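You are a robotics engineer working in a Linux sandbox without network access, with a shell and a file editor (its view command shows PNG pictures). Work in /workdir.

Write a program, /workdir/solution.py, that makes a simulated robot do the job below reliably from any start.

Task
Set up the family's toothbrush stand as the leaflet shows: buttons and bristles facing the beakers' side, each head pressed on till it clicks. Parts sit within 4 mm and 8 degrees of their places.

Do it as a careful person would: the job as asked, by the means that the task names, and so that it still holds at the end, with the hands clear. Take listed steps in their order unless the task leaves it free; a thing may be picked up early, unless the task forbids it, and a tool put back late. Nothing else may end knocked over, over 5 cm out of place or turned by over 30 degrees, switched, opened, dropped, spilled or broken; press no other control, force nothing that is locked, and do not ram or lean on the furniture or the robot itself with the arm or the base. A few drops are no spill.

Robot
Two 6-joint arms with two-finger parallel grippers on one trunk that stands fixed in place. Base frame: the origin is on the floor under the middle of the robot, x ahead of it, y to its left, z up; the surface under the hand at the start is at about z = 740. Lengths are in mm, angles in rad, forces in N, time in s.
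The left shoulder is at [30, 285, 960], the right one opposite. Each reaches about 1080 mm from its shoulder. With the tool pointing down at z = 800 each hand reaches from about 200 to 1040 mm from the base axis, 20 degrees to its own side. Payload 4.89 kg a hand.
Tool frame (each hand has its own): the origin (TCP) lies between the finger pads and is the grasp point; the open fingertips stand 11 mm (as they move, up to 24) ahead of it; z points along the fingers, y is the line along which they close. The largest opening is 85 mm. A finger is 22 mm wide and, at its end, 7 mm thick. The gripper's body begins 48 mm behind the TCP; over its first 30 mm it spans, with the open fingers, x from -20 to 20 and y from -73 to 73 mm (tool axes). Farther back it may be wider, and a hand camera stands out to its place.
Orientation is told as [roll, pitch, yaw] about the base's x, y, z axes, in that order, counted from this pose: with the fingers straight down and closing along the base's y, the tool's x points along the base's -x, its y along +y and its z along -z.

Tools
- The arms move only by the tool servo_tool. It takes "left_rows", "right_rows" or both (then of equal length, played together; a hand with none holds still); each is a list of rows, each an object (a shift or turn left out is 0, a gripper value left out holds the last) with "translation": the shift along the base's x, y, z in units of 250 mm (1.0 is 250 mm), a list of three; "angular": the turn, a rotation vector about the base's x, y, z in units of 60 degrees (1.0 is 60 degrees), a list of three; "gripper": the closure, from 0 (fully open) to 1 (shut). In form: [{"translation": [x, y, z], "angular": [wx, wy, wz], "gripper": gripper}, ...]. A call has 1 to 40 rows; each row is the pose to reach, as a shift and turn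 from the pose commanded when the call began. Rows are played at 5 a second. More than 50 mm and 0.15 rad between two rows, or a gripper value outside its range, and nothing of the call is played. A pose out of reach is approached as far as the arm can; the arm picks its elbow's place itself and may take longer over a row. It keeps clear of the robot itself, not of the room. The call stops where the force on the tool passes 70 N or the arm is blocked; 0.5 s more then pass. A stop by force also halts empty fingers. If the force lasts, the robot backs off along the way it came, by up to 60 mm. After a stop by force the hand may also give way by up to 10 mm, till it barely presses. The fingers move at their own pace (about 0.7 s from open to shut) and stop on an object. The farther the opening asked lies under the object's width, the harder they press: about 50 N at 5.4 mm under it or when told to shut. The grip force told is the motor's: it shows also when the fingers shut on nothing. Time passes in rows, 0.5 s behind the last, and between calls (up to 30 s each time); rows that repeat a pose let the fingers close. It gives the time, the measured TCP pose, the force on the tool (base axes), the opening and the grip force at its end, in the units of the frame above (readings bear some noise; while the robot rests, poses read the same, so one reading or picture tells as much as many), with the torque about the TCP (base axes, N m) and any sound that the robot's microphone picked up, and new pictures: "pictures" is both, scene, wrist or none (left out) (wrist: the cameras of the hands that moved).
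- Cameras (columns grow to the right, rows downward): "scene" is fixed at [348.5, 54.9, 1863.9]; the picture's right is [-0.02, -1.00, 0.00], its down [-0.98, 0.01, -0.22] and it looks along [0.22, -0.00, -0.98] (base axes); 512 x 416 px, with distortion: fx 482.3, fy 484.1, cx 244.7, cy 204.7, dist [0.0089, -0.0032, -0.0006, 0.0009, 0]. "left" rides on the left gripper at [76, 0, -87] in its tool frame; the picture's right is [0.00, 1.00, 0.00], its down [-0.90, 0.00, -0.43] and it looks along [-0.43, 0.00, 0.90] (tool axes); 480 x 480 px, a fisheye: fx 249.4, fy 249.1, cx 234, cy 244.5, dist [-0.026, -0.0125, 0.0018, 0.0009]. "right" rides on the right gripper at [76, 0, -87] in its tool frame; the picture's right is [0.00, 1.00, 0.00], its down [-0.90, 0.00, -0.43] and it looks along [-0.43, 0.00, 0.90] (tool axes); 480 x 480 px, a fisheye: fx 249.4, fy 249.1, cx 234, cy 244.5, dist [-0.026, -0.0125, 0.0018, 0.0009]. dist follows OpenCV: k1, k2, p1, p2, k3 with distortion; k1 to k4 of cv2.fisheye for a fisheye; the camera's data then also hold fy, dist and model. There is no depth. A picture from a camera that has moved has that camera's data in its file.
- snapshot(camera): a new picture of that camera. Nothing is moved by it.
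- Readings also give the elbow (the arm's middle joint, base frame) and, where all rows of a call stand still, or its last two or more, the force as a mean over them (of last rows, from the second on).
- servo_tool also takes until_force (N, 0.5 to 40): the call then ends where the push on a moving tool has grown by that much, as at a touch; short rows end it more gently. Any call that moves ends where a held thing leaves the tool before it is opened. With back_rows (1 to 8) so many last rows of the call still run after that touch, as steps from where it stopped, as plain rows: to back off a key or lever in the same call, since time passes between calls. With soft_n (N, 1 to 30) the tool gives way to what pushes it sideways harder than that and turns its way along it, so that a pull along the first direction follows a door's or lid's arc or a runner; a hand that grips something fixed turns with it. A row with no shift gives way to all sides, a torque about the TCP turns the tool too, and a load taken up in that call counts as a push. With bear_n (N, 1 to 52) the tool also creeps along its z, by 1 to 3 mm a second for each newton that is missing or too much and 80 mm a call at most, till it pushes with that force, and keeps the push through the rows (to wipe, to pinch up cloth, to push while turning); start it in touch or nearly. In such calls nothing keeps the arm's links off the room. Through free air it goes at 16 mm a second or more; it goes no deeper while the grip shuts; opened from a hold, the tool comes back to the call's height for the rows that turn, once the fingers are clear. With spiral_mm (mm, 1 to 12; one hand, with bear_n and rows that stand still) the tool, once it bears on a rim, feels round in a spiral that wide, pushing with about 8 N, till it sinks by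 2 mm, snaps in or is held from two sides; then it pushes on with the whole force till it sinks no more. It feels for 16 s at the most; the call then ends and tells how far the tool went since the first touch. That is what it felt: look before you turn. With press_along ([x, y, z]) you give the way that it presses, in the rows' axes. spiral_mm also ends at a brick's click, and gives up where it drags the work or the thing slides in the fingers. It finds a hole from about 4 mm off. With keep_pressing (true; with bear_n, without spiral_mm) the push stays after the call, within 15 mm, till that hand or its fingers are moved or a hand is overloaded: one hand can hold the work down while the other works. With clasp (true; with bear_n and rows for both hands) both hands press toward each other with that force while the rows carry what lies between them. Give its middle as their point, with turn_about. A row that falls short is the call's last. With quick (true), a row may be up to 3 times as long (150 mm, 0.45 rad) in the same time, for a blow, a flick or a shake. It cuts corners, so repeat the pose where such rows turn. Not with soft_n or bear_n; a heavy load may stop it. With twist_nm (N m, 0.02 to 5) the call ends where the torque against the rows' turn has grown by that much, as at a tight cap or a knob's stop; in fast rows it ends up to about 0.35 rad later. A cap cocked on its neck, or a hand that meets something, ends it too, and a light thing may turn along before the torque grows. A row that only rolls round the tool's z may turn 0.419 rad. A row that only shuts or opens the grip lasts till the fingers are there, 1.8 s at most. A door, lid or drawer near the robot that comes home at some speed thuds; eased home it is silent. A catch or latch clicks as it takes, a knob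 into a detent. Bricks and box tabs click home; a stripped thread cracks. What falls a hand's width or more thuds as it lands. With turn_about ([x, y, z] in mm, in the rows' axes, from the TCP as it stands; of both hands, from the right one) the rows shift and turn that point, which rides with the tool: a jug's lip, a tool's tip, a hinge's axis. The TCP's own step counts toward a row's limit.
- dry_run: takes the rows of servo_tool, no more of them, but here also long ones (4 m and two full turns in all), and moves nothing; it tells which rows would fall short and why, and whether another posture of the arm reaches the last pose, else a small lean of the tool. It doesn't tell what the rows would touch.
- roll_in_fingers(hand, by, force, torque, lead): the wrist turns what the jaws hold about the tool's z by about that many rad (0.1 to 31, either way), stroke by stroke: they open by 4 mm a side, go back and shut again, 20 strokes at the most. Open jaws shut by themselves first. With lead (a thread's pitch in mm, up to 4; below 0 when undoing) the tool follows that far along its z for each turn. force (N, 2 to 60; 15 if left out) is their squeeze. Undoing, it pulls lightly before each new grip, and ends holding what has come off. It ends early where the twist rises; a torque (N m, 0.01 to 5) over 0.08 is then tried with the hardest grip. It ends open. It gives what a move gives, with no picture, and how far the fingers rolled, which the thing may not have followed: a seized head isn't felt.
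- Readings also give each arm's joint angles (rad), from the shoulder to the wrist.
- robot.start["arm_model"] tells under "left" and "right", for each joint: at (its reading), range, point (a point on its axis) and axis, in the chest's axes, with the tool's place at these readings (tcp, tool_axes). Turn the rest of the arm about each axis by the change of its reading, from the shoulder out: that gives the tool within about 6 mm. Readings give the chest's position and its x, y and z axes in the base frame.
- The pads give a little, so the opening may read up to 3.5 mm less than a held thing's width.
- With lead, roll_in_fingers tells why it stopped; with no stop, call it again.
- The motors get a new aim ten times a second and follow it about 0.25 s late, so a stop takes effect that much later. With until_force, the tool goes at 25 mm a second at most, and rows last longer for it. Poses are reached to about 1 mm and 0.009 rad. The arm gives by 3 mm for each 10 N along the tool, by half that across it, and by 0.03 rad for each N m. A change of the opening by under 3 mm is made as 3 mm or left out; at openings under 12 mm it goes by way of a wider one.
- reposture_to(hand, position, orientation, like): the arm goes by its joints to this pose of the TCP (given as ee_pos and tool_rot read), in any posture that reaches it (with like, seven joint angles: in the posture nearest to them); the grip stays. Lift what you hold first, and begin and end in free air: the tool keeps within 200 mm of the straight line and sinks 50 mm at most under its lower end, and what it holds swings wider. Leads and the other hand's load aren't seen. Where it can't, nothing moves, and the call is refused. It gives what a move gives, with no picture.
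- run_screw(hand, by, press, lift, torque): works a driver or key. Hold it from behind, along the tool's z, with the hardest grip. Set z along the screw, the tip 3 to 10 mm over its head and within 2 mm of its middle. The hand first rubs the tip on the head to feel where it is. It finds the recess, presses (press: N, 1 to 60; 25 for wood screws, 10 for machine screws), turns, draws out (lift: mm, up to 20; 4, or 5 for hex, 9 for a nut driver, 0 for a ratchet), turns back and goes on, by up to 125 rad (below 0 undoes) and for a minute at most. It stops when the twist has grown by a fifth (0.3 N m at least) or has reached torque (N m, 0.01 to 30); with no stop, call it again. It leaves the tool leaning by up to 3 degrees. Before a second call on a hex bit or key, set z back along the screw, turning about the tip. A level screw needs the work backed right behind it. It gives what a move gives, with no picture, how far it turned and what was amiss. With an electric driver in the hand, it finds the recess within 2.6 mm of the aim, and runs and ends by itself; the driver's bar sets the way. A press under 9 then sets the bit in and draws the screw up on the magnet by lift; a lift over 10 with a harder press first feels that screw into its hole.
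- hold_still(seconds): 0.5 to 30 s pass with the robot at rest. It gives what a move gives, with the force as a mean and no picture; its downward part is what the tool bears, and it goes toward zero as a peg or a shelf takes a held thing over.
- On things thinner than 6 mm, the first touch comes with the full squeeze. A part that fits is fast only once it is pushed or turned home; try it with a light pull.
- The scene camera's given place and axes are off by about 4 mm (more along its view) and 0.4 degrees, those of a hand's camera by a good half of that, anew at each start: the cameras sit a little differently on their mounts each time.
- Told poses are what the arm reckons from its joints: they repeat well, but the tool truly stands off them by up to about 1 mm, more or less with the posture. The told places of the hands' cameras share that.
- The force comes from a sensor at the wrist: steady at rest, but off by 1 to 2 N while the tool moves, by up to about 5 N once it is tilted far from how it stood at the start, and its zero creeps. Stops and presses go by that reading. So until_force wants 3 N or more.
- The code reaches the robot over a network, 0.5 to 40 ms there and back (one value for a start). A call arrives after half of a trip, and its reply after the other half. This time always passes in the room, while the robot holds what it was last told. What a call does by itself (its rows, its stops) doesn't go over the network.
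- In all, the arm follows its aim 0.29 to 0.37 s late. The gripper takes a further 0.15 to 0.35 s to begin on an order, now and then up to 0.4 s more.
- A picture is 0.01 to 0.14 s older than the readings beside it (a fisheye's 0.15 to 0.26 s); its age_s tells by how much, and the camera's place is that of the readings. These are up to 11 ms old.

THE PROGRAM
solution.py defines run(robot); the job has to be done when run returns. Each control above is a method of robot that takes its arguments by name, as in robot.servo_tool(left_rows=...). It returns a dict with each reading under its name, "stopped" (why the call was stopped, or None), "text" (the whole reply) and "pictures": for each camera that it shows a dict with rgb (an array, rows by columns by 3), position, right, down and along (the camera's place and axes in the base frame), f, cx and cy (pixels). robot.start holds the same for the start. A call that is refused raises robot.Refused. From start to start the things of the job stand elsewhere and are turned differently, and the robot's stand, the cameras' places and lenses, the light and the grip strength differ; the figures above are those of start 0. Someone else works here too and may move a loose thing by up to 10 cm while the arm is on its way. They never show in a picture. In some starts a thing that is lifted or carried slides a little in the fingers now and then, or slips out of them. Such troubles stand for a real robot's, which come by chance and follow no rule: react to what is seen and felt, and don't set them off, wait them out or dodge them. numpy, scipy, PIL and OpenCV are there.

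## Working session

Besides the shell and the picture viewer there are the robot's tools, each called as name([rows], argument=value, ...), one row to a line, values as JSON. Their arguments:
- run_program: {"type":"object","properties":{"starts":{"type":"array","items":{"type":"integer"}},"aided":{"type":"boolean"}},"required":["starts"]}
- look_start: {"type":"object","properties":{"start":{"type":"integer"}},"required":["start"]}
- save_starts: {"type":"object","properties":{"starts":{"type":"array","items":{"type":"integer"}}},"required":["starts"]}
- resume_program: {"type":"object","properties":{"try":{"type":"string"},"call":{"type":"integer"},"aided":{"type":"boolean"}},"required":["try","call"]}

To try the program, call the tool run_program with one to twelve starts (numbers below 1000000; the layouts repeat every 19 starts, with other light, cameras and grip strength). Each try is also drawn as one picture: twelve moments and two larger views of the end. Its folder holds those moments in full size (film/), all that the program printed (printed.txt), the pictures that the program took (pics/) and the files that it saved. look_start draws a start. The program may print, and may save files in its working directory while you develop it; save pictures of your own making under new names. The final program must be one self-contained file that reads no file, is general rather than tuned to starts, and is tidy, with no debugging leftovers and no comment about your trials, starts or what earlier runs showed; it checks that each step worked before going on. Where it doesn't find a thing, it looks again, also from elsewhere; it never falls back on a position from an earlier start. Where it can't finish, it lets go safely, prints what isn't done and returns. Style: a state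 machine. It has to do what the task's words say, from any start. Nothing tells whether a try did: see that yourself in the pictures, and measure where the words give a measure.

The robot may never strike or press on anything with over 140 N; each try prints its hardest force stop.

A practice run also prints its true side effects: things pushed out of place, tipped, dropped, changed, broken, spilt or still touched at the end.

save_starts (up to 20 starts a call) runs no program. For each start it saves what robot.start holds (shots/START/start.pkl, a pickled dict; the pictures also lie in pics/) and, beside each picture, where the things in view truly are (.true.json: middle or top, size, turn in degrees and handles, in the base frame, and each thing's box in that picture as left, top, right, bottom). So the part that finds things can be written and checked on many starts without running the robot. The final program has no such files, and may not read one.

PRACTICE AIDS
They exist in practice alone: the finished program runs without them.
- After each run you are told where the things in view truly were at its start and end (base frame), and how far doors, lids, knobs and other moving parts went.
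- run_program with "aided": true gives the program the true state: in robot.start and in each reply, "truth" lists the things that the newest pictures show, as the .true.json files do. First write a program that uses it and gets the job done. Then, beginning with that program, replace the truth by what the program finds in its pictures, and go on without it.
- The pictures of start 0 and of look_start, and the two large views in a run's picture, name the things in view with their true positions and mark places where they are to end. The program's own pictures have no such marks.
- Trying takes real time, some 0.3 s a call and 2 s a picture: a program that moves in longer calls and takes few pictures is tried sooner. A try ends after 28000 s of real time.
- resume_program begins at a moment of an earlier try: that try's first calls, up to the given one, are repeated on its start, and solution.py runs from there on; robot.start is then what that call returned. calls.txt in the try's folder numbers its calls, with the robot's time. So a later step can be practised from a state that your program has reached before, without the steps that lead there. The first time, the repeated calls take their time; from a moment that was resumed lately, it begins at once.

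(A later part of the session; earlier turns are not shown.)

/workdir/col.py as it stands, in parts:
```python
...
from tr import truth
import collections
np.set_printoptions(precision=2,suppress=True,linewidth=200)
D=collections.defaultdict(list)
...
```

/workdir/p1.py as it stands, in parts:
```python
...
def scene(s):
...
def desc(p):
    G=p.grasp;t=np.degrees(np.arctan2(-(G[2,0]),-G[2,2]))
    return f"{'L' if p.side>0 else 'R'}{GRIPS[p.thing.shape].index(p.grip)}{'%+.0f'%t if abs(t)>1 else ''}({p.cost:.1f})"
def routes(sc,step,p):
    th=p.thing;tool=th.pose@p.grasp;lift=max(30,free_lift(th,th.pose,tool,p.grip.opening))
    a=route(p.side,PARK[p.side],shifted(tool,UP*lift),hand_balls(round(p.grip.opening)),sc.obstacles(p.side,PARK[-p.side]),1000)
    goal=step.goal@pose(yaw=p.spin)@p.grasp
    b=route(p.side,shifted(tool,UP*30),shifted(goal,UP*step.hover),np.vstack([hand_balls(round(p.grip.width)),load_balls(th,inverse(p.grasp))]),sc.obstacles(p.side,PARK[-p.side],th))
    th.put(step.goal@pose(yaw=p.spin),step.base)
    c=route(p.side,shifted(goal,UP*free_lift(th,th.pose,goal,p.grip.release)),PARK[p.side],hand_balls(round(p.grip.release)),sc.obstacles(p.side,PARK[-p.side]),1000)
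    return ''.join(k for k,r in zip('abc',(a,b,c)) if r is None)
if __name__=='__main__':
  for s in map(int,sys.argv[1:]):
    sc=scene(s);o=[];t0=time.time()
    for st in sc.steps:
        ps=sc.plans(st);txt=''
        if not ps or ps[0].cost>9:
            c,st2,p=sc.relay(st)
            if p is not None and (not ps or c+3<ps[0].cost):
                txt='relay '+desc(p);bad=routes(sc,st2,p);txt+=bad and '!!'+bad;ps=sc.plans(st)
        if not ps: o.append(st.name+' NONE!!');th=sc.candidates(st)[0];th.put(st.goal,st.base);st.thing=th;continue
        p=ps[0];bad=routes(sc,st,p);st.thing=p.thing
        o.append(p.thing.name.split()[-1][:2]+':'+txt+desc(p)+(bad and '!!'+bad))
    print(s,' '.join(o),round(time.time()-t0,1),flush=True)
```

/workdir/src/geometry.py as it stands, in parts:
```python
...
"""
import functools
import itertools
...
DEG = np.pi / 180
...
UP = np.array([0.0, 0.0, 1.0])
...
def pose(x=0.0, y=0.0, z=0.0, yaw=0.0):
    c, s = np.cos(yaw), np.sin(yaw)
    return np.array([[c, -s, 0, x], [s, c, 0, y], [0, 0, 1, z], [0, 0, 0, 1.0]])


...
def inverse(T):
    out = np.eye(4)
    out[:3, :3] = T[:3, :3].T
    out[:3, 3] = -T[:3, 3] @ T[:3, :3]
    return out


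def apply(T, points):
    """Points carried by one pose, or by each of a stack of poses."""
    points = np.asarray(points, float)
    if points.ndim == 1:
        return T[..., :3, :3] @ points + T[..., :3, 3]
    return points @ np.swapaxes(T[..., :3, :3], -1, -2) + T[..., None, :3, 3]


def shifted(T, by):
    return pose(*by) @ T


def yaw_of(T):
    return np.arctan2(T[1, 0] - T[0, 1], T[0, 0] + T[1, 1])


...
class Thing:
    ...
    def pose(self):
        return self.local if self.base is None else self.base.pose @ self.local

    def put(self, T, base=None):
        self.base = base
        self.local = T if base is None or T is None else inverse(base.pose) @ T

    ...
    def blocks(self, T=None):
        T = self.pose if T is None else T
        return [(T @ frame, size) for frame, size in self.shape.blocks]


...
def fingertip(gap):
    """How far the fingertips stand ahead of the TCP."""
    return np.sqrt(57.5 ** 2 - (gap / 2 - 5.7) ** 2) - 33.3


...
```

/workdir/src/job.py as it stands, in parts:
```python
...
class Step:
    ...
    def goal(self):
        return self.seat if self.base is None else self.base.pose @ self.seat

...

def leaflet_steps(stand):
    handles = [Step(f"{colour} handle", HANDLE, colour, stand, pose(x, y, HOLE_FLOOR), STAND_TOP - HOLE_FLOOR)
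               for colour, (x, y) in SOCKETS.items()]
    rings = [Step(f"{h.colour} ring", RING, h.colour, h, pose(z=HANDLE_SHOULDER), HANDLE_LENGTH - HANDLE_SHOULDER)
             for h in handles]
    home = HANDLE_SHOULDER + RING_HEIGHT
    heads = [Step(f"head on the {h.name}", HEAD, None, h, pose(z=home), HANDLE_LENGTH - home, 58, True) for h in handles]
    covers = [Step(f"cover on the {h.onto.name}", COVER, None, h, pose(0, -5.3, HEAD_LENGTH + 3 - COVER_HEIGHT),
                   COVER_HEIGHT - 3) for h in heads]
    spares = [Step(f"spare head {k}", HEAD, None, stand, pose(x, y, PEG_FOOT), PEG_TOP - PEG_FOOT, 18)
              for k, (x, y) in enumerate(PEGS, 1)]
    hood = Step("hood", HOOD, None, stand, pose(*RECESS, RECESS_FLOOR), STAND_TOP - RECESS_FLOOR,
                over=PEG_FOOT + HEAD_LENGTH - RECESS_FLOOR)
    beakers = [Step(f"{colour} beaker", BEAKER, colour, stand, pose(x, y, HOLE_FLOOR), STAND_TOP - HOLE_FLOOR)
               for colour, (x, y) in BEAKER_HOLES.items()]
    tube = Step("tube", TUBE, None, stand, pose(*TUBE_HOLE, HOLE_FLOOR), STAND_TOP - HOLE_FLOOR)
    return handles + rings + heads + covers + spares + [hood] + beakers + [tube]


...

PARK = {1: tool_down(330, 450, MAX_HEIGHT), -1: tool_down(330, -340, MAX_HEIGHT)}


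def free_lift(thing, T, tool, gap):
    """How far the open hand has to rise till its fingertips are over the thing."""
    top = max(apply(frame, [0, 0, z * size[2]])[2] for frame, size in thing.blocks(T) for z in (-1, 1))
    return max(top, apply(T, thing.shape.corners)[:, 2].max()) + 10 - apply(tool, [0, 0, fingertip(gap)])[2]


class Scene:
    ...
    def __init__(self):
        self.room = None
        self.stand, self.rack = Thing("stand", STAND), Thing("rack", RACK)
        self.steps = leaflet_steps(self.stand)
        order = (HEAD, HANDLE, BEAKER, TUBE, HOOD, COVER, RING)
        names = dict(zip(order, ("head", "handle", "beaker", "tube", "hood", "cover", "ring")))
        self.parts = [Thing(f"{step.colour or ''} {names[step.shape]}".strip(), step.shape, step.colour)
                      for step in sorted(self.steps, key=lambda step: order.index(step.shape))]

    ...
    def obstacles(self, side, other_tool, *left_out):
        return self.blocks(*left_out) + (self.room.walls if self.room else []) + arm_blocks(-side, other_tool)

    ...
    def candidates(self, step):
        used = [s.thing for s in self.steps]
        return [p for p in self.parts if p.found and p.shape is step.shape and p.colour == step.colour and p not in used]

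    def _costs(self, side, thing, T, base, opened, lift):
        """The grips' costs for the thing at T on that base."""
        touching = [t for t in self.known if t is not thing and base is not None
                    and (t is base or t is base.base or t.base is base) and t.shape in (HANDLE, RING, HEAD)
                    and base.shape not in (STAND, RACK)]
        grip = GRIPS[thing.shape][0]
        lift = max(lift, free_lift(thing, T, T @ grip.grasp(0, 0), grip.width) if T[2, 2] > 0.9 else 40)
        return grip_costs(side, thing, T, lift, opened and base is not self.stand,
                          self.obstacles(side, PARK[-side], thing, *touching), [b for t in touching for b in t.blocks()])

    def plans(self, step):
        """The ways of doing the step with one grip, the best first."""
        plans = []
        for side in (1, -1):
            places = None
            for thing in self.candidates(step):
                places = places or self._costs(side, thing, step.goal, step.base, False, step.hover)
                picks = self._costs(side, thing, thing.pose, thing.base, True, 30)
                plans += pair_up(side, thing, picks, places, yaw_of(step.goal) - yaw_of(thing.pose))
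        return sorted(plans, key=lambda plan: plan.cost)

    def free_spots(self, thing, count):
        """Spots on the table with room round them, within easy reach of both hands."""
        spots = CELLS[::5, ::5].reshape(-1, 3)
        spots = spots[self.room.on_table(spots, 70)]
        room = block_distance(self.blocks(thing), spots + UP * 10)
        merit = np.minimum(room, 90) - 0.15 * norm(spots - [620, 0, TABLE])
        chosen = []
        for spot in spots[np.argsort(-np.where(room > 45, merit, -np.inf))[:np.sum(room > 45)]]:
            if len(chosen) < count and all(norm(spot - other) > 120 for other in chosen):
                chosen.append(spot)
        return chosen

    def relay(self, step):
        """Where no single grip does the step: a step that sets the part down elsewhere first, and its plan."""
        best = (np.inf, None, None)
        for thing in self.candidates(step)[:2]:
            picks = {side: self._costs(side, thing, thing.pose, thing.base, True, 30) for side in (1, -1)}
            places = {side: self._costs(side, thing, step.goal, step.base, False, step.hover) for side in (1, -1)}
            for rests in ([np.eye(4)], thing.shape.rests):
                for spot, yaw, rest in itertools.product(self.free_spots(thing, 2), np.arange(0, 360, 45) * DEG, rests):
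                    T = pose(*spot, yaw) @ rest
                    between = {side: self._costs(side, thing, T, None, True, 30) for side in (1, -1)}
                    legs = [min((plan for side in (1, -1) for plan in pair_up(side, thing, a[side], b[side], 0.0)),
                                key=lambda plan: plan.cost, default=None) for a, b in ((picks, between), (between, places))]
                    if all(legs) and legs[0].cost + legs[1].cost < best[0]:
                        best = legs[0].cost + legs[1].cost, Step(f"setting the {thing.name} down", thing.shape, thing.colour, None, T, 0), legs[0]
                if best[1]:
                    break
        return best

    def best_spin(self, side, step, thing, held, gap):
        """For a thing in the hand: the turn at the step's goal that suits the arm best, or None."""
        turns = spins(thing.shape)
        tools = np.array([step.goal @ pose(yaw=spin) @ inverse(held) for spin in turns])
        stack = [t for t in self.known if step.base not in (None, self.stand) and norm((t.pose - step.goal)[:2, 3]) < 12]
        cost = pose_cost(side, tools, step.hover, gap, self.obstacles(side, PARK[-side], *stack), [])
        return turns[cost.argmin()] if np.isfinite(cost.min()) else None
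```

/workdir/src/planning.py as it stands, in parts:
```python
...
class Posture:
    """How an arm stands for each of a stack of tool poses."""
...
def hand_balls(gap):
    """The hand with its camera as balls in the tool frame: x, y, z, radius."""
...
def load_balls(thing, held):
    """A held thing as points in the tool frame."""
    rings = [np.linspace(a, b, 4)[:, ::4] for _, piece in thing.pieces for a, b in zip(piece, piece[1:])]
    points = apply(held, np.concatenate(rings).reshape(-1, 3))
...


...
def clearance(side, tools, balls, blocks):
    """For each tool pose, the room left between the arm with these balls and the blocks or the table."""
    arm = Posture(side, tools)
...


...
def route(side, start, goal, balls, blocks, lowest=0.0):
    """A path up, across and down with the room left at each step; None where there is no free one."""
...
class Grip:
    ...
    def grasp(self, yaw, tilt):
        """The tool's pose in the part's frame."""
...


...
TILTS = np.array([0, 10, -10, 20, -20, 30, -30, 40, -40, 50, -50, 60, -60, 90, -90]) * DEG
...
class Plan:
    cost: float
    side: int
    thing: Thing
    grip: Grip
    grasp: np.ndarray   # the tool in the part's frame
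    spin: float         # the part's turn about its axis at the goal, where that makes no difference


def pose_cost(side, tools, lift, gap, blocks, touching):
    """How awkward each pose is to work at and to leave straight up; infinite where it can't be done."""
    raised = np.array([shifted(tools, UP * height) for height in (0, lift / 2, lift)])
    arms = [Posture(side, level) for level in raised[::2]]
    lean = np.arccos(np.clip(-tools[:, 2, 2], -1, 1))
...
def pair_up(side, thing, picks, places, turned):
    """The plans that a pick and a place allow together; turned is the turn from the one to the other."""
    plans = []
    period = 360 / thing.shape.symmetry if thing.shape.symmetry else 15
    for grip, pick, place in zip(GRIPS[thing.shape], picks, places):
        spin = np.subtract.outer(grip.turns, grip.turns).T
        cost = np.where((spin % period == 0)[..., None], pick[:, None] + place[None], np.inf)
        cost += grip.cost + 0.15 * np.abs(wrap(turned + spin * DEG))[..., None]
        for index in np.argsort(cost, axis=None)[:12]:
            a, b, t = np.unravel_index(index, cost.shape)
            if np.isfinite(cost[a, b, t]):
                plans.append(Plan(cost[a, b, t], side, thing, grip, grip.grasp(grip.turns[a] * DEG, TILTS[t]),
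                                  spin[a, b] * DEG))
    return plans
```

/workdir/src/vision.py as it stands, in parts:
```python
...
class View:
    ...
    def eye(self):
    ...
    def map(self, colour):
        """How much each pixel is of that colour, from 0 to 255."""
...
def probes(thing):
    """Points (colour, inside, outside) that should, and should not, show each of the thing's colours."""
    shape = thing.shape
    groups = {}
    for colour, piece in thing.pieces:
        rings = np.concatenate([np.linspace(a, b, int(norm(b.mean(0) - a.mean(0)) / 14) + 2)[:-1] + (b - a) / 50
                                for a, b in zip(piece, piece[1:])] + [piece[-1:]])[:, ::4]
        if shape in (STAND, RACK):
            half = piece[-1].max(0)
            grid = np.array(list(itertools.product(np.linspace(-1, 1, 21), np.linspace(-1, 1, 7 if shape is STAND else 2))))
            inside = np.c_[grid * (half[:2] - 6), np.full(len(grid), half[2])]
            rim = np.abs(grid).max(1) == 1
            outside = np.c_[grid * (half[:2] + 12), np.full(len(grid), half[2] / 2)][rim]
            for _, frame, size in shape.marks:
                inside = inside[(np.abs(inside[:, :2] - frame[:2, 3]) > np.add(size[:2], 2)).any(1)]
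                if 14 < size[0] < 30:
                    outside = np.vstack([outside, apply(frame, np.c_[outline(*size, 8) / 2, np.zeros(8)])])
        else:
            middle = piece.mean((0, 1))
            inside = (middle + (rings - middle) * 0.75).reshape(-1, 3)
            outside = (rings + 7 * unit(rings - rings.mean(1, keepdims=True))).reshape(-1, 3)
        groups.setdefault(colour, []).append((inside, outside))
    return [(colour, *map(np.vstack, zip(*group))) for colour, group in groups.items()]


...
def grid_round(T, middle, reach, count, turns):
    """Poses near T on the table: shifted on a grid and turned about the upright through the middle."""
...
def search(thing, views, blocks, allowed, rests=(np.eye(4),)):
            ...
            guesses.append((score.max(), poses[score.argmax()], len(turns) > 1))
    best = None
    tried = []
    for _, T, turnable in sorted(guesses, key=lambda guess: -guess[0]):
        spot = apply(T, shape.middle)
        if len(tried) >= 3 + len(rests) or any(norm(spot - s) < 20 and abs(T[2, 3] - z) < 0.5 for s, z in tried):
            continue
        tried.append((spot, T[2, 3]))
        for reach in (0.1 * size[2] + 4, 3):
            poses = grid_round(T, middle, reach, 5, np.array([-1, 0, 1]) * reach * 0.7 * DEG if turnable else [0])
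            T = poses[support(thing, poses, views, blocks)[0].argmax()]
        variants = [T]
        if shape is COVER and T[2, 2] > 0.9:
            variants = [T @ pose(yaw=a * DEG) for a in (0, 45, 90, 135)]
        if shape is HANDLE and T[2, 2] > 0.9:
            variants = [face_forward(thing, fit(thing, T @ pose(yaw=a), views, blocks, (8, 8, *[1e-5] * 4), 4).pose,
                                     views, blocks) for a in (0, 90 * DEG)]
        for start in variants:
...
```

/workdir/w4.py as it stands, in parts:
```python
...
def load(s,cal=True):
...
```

```bash
cd /workdir && python - <<'EOF'
s=open('src/vision.py').read()
s=s.replace('''            rim = np.abs(grid).max(1) == 1
            outside = np.c_[grid * (half[:2] + 12), np.full(len(grid), half[2] / 2)][rim]
''','''            rim = np.linspace(-1, 1, 9)
            rim = np.array([(a, b) for side in (1, -1) for t in rim for a, b in ((side, t), (t, side))])
            inside = np.vstack([inside, np.c_[rim * (half[:2] - 6), np.full(len(rim), half[2])]])
            outside = np.c_[rim * (half[:2] + 10), np.full(len(rim), half[2] / 2)]
''')
s=s.replace("        for reach in (0.1 * size[2] + 4, 3):\n            poses = grid_round(T, middle, reach, 5, np.array([-1, 0, 1]) * reach * 0.7 * DEG if turnable else [0])",
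"        for reach in [r for r in (36, 14) if r < 0.2 * size[2]] + [8, 3]:\n            poses = grid_round(T, middle, reach, 5, np.array([-1, 0, 1]) * min(reach, 10) * 0.6 * DEG if turnable else [0])")
open('src/vision.py','w').write(s)

s=open('src/planning.py').read()
a=s.index("        for index in np.argsort(cost, axis=None)[:12]:")
s=s[:a]+'''        for t, tilt in enumerate(TILTS):
            for index in np.argsort(cost[..., t], axis=None)[:3]:
                a, b = divmod(index, len(grip.turns))
                if np.isfinite(cost[a, b, t]):
                    plans.append(Plan(cost[a, b, t], side, thing, grip, grip.grasp(grip.turns[a] * DEG, tilt),
                                      spin[a, b] * DEG))
    return plans
'''
open('src/planning.py','w').write(s)

s=open('src/job.py').read()
a=s.index("    def plans(self, step):");b=s.index("    def free_spots")
s=s[:a]+'''    def _has_routes(self, step, plan):
        """Whether there is a free way to the part, from there to its goal, and away again."""
        side, thing, grip = plan.side, plan.thing, plan.grip
        seated = step.goal @ pose(yaw=plan.spin)
        pick, place = thing.pose @ plan.grasp, seated @ plan.grasp
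        others = self.obstacles(side, PARK[-side], thing)
        loaded = np.vstack([hand_balls(round(grip.width)), load_balls(thing, inverse(plan.grasp))])
        for T, tool, gap in ((thing.pose, pick, grip.opening), (seated, place, grip.release)):
            clear = shifted(tool, UP * free_lift(thing, T, tool))
            if not route(side, PARK[side], clear, hand_balls(round(gap)), others + thing.blocks(T), TRAVEL_HEIGHT):
                return False
        return bool(route(side, shifted(pick, UP * self.lift_off(thing)), shifted(place, UP * step.hover), loaded, others))

    def lift_off(self, thing):
        """How far a thing has to rise to be free of what it stands in."""
        if thing.base in (None, self.rack):
            return 30.0
        return max(step.hover for step in self.steps if step.shape is thing.shape) + 4

    def _first_workable(self, step, plans):
        ranked = sorted(plans, key=lambda plan: plan.cost + 2 * self.failed[plan.key])
        return next((plan for plan in ranked[:30] if self._has_routes(step, plan)), None)

    def plan(self, step):
        """The best way of doing the step with one grip, or None."""
        plans = []
        for side in (1, -1):
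            places = None
            for thing in self.candidates(step):
                places = places or self._costs(side, thing, step.goal, step.base, False, step.hover)
                picks = self._costs(side, thing, thing.pose, thing.base, True, self.lift_off(thing))
                plans += pair_up(side, thing, picks, places, yaw_of(step.goal) - yaw_of(thing.pose))
        return self._first_workable(step, plans)

'''+s[b:]
a=s.index("    def relay(self, step):");b=s.index("    def best_spin")
s=s[:a]+'''    def relay(self, step):
        """A step that first sets the part down where it is handier: (cost of both moves, that step, its plan)."""
        sides = (1, -1)
        options = []
        for thing in self.candidates(step)[:2]:
            picks = {side: self._costs(side, thing, thing.pose, thing.base, True, self.lift_off(thing)) for side in sides}
            places = {side: self._costs(side, thing, step.goal, step.base, False, step.hover) for side in sides}
            for rests in ([np.eye(4)], thing.shape.rests):
                yaws = np.arange(0, 360, 45) * DEG if thing.shape.symmetry or rests is thing.shape.rests else [0]
                for spot, yaw, rest in itertools.product(self.free_spots(thing, 2), yaws, rests):
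                    T = pose(*spot, yaw) @ rest
                    between = {side: self._costs(side, thing, T, None, True, 30) for side in sides}
                    first, second = ([plan for side in sides for plan in pair_up(side, thing, a[side], b[side], 0.0)]
                                     for a, b in ((picks, between), (between, places)))
                    if first and second:
                        options.append((min(p.cost for p in first) + min(p.cost for p in second), set_down(thing, T), first))
                if options:
                    break
        for cost, stop, plans in sorted(options, key=lambda option: option[0])[:5]:
            plan = self._first_workable(stop, plans)
            if plan:
                return cost, stop, plan
        return np.inf, None, None

    def choose(self, step):
        """The next move towards doing the step: (step, plan), directly or by way of the table."""
        plan = self.plan(step)
        if plan is None or plan.cost > 8:
            cost, stop, first = self.relay(step)
            if cost + 2 < (plan.cost if plan else np.inf):
                return stop, first
        return step, plan

'''+s[b:]
s=s.replace('''def leaflet_steps(stand):''','''def set_down(thing, T):
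    return Step(f"setting the {thing.name} down", thing.shape, thing.colour, None, T, 0.0)


def leaflet_steps(stand):''')
s=s.replace('''def free_lift(thing, T, tool, gap):''','''def free_lift(thing, T, tool):''').replace("apply(tool, [0, 0, fingertip(gap)])[2]","apply(tool, [[-11, 0, 24], [11, 0, 24]])[:, 2].min()")
s=s.replace("free_lift(thing, T, T @ grip.grasp(0, 0), grip.width)","free_lift(thing, T, T @ grip.grasp(0, 0))")
s=s.replace("PARK = {1:","TRAVEL_HEIGHT = 1010.0\nPARK = {1:")
s=s.replace("        self.room = None\n        self.stand,","        self.room = None\n        self.failed = collections.Counter()\n        self.stand,")
open('src/job.py','w').write(s)
s=open('src/planning.py').read()
s=s.replace('''where that makes no difference

''','''where that makes no difference

    @property
    def key(self):
        return self.side, self.thing, self.grip, round(self.grasp[2, 0], 1)

''',1)
open('src/planning.py','w').write(s)
s=open('src/geometry.py').read()
s=s.replace("import functools","import collections\nimport functools")
open('src/geometry.py','w').write(s)

s=open('p1.py').read()
a=s.index("def routes")
s=s[:a]+'''if __name__=='__main__':
  for s in map(int,sys.argv[1:]):
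    sc=scene(s);o=[];t0=time.time()
    for st in sc.steps:
        txt=''
        for k in range(3):
            st2,p=sc.choose(st)
            if p is None: txt+=' NONE!!';th=sc.candidates(st)[0];th.put(st.goal,st.base);st.thing=th;break
            txt+=desc(p);p.thing.put(st2.goal@pose(yaw=p.spin),st2.base)
            if st2 is st: st.thing=p.thing;break
            txt+='>>'
        o.append(st.thing.name.split()[-1][:2]+':'+txt)
    print(s,' '.join(o),round(time.time()-t0,1),flush=True)
'''
open('p1.py','w').write(s)
EOF
python w9.py | sed 's/np.float64//g' | awk '{print $1,$(NF-3),$(NF-2)}' | tr '\n' ';'; echo
(python p1.py 0 1 2 3 4 5 6 7 8 9 > v/o1.txt 2>&1 & python p1.py 10 11 12 13 14 15 16 17 18 > v/o2.txt 2>&1; wait); cat v/o1.txt v/o2.txt | sed -E 's/[a-z]{2}:[LR][01]\([01]\.[0-9]\) //g'
```

```text
0 [92.3 3.1;1 [92.9 2.6;2 [91.8 2.6;3 [91.8 3.2;4 [91.9 3.1;5 [90.8 3.2;6 [92.8 2.8;7 [91.5 3.;8 [92.1 2.8;9 [91.7 2.9;10 [92.8 3.5;11 [91.4 3.1;12 [92.7 3.7;13 [92. 3.2;14 [91.9 3.4;15 [92.5 3.3;16 [93.4 2.8;17 [91.1 3.6;18 [93.9 2.5;
0 ha:L0+20(3.3) ha:L0+20(3.2) ri:L0+20(3.7) he:L0+10(1.6) he:L0+10(4.3) be:L0+20(2.1) be:L0+10(1.9) 8.2
1 ha:R0+20(3.3) ha:L1+20(4.4) he:R0(2.6) be:L0+10(1.1) be:L0+10(1.0) 7.1
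2 ha:L0+10(1.7) ha:L0+20(3.1) ha:L0+20(3.2) ri:R0+20(2.1) he:L0+20(3.0) co:L1+10(1.7) he:R0(2.4) be:L0+10(1.9) be:L0+10(1.0) 6.4
3 ha:L0+20(2.9) ha:L0+20(3.0) ri:L0+30(3.7) he:R0+10(1.5) he:R0(2.2) be:L0+10(1.1) be:L0+10(1.0) 6.3
4 ha:L0+20(3.3) ha:L0+20(3.4) he:L0(2.8) be:R0+10(1.1) be:R0+10(1.0) 9.4
5 ha:L0+20(4.3) ha:L1+20(4.3) he:L1(3.5) ho:R0+20(2.4) be:R0+10(1.1) be:L0+10(1.1) 8.4
6 ha:L0+20(3.0) ha:L0+20(2.9) he:R0(2.3) be:L0+10(1.1) be:L0+10(1.0) 6.5
7 ha:L0+20(3.3) ha:L0+20(3.3) he:L0+10(1.7) he:R0(3.2) be:L0+10(1.8) be:R0+10(1.0) 7.8
8 ha:L0(2.2) ha:L0+20(3.5) ha:L0+20(3.8) ri:R0(3.4) he:R0-10(3.3) he:R0-10(5.2) ho:R0+20(2.8) be:L0+10(1.3) be:L0+10(1.7) 7.0
9 ha:L0+20(3.0) ha:L0+20(3.0) he:R0(2.2) be:L0+10(1.1) be:L0+10(1.0) 7.0
10 ha:L0+20(3.0) ha:L0+20(3.1) he:R0(2.2) be:L0+10(1.1) be:L0+10(1.0) 7.0
11 ha:L0+20(3.1) ha:L0+20(3.2) he:L0(2.4) be:L0+10(1.1) be:L0+10(1.0) 8.1
12 ha:L0+10(1.2) ha:L0+20(3.0) ha:L0+20(2.9) he:L0(2.2) be:L0+10(1.1) be:L0+10(1.0) 7.9
13 ha:L0+20(3.0) ha:R0+40(6.3) ri:R0+20(2.7) ri:R0-20(6.8)>>L0(0.0) ri:L0+10(1.2) he:L0+10(1.7) he:L0+20(2.5) he:R0+50(8.6) co:L1+10(2.3) he:R0+30(4.6) he:R0+40(9.0) ho:R1+40(7.7) be:L0+10(1.1) be:L0+10(1.0) tu: NONE!! 18.6
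14 ha:L0+20(4.1) ha:L0+20(3.9) co:L1+10(1.6) he:L0(2.7) ho:R0+10(1.1) be:L0+10(1.1) be:L0+10(1.0) tu:L0+10(1.4) 8.3
15 ha:L0+20(2.1) ha:L0+20(3.0) ha:L0+20(2.9) ri:L0+10(1.4) ri:R0+10(1.0) he:R0+20(2.4) he:R0+10(1.3) co:L0+10(2.4) he:R0(2.3) ho:R0+10(1.6) be:L0+10(1.1) be:L0+10(1.0) tu:R0+20(2.1) 6.2
16 ha:L0+20(3.3) ha:L0+20(3.5) ri:L0+30(3.4) he:L0+10(1.9) he:R0(2.9) be:L0+10(1.6) be:L0+10(2.1) 7.5
17 ha:L0+20(3.2) ha:L0+20(3.2) he:L0(2.4) be:L0+10(1.2) be:L0+10(1.0) 9.1
18 ha:L0+20(3.0) ha:L0+20(2.9) he:R0(2.2) be:L0+10(1.1) be:L0+10(1.0) 6.8
```

```bash
cd /workdir && cat > p3.py <<'EOF'
from p1 import *
sc=scene(13)
for st in sc.steps[:-1]:
    th=sc.candidates(st)[0];th.put(st.goal,st.base);st.thing=th
st=sc.steps[-1];th=sc.candidates(st)[0];print(st.goal[:3,3],th.pose[:3,3])
for h,d in ((92,16),(112,12),(124,10)):
  for side in (1,-1):
    for az in (0,90,180,270):
        o=[]
        for t in range(-60,61,5):
            g=Grip((az,),h,d,12 if az%180==0 else 46,5);T=st.goal@g.grasp(az*DEG,t*DEG)
            tools=np.array([shifted(T,UP*k) for k in (0,14,28)]);a=Posture(side,tools)
            c=clearance(side,tools,hand_balls(round(g.release)),sc.obstacles(side,PARK[-side],th)).min()
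            if a.stretch.max()<830 and c>-12: o.append(f'{t}:{a.stretch.max():.0f}/{c:.0f}/{a.roll[0]:.1f}')
        if o:print(h,side,az,' '.join(o))
EOF
python p3.py; python - <<'EOF'
import pickle
st=pickle.load(open('/workdir/shots/0/start.pkl','rb'))
for h in ('left','right'): print([j['range'] for j in st['arm_model'][h]['joints']] if 'joints' in st['arm_model'][h] else st['arm_model'][h])
EOF
```

```text
[999.94  92.16 748.  ] [651.7  -34.87 740.  ]
92 -1 90 55:828/7/0.6 60:827/4/0.5
92 -1 270 -60:827/4/-2.6 -55:828/7/-2.5
112 -1 90 50:829/24/0.6 55:824/23/0.6 60:823/20/0.5
112 -1 270 -60:823/20/-2.6 -55:824/23/-2.5 -50:829/24/-2.5
124 1 0 30:779/-12/-0.3
124 -1 90 50:829/21/0.6 55:823/23/0.6 60:821/24/0.6
124 -1 270 -60:821/24/-2.6 -55:823/23/-2.5 -50:829/21/-2.5
{'at': [0.21852, 0.30037, 0.0, 1.58895, 1.89002, 1.57149, 0.21764], 'range': [[-2.96706, 2.96706], [-1.65806, 1.95477], [0.0, 0.0], [0.03491, 2.86234], [-1.15192, 4.76475], [-2.96706, 2.96706], [-3.05433, 3.05433]], 'point': [[60.0, 420.0, 0.0], [30.1, 285.3, 0.0], [30.1, 285.3, 0.0], [181.2, 385.9, 406.0], [544.7, 305.2, 283.3], [517.2, 181.2, 283.3], [614.9, 159.6, 183.3]], 'axis': [[0.0, 0.0, -1.0], [0.2167, 0.9762, 0.0], [0.0, 0.0, 0.0], [0.2167, 0.9762, 0.0], [-0.2167, -0.9762, 0.0], [0.9762, -0.2167, 0.0007], [-0.0009, -0.0005, 1.0]], 'slides': [False, False, False, False, False, False, False], 'tcp': [615.0, 159.7, 41.3], 'tool_axes': [[-1.0, 0.0008, -0.0009], [0.0008, 1.0, 0.0005], [0.0009, 0.0005, -1.0]]}
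{'at': [-0.03526, 0.26529, 0.0, 1.43693, 1.70239, 1.57184, -0.03456], 'range': [[-2.96706, 2.96706], [-1.65806, 1.95477], [0.0, 0.0], [0.03491, 2.86234], [-1.15192, 4.76475], [-2.96706, 2.96706], [-3.05433, 3.05433]], 'point': [[60.0, -420.0, 0.0], [64.9, -282.1, 0.0], [64.9, -282.1, 0.0], [171.6, -416.9, 410.1], [560.0, -430.6, 358.7], [564.5, -303.7, 358.7], [664.4, -307.3, 258.7]], 'axis': [[0.0, 0.0, 1.0], [0.0352, 0.9994, 0.0], [0.0, 0.0, 0.0], [0.0352, 0.9994, 0.0], [-0.0352, -0.9994, 0.0], [-0.9994, 0.0352, 0.0], [0.0, -0.001, -1.0]], 'slides': [False, False, False, False, False, False, False], 'tcp': [664.4, -307.4, 116.7], 'tool_axes': [[-1.0, 0.0006, 0.0], [0.0006, 1.0, -0.001], [0.0, -0.001, -1.0]]}
```

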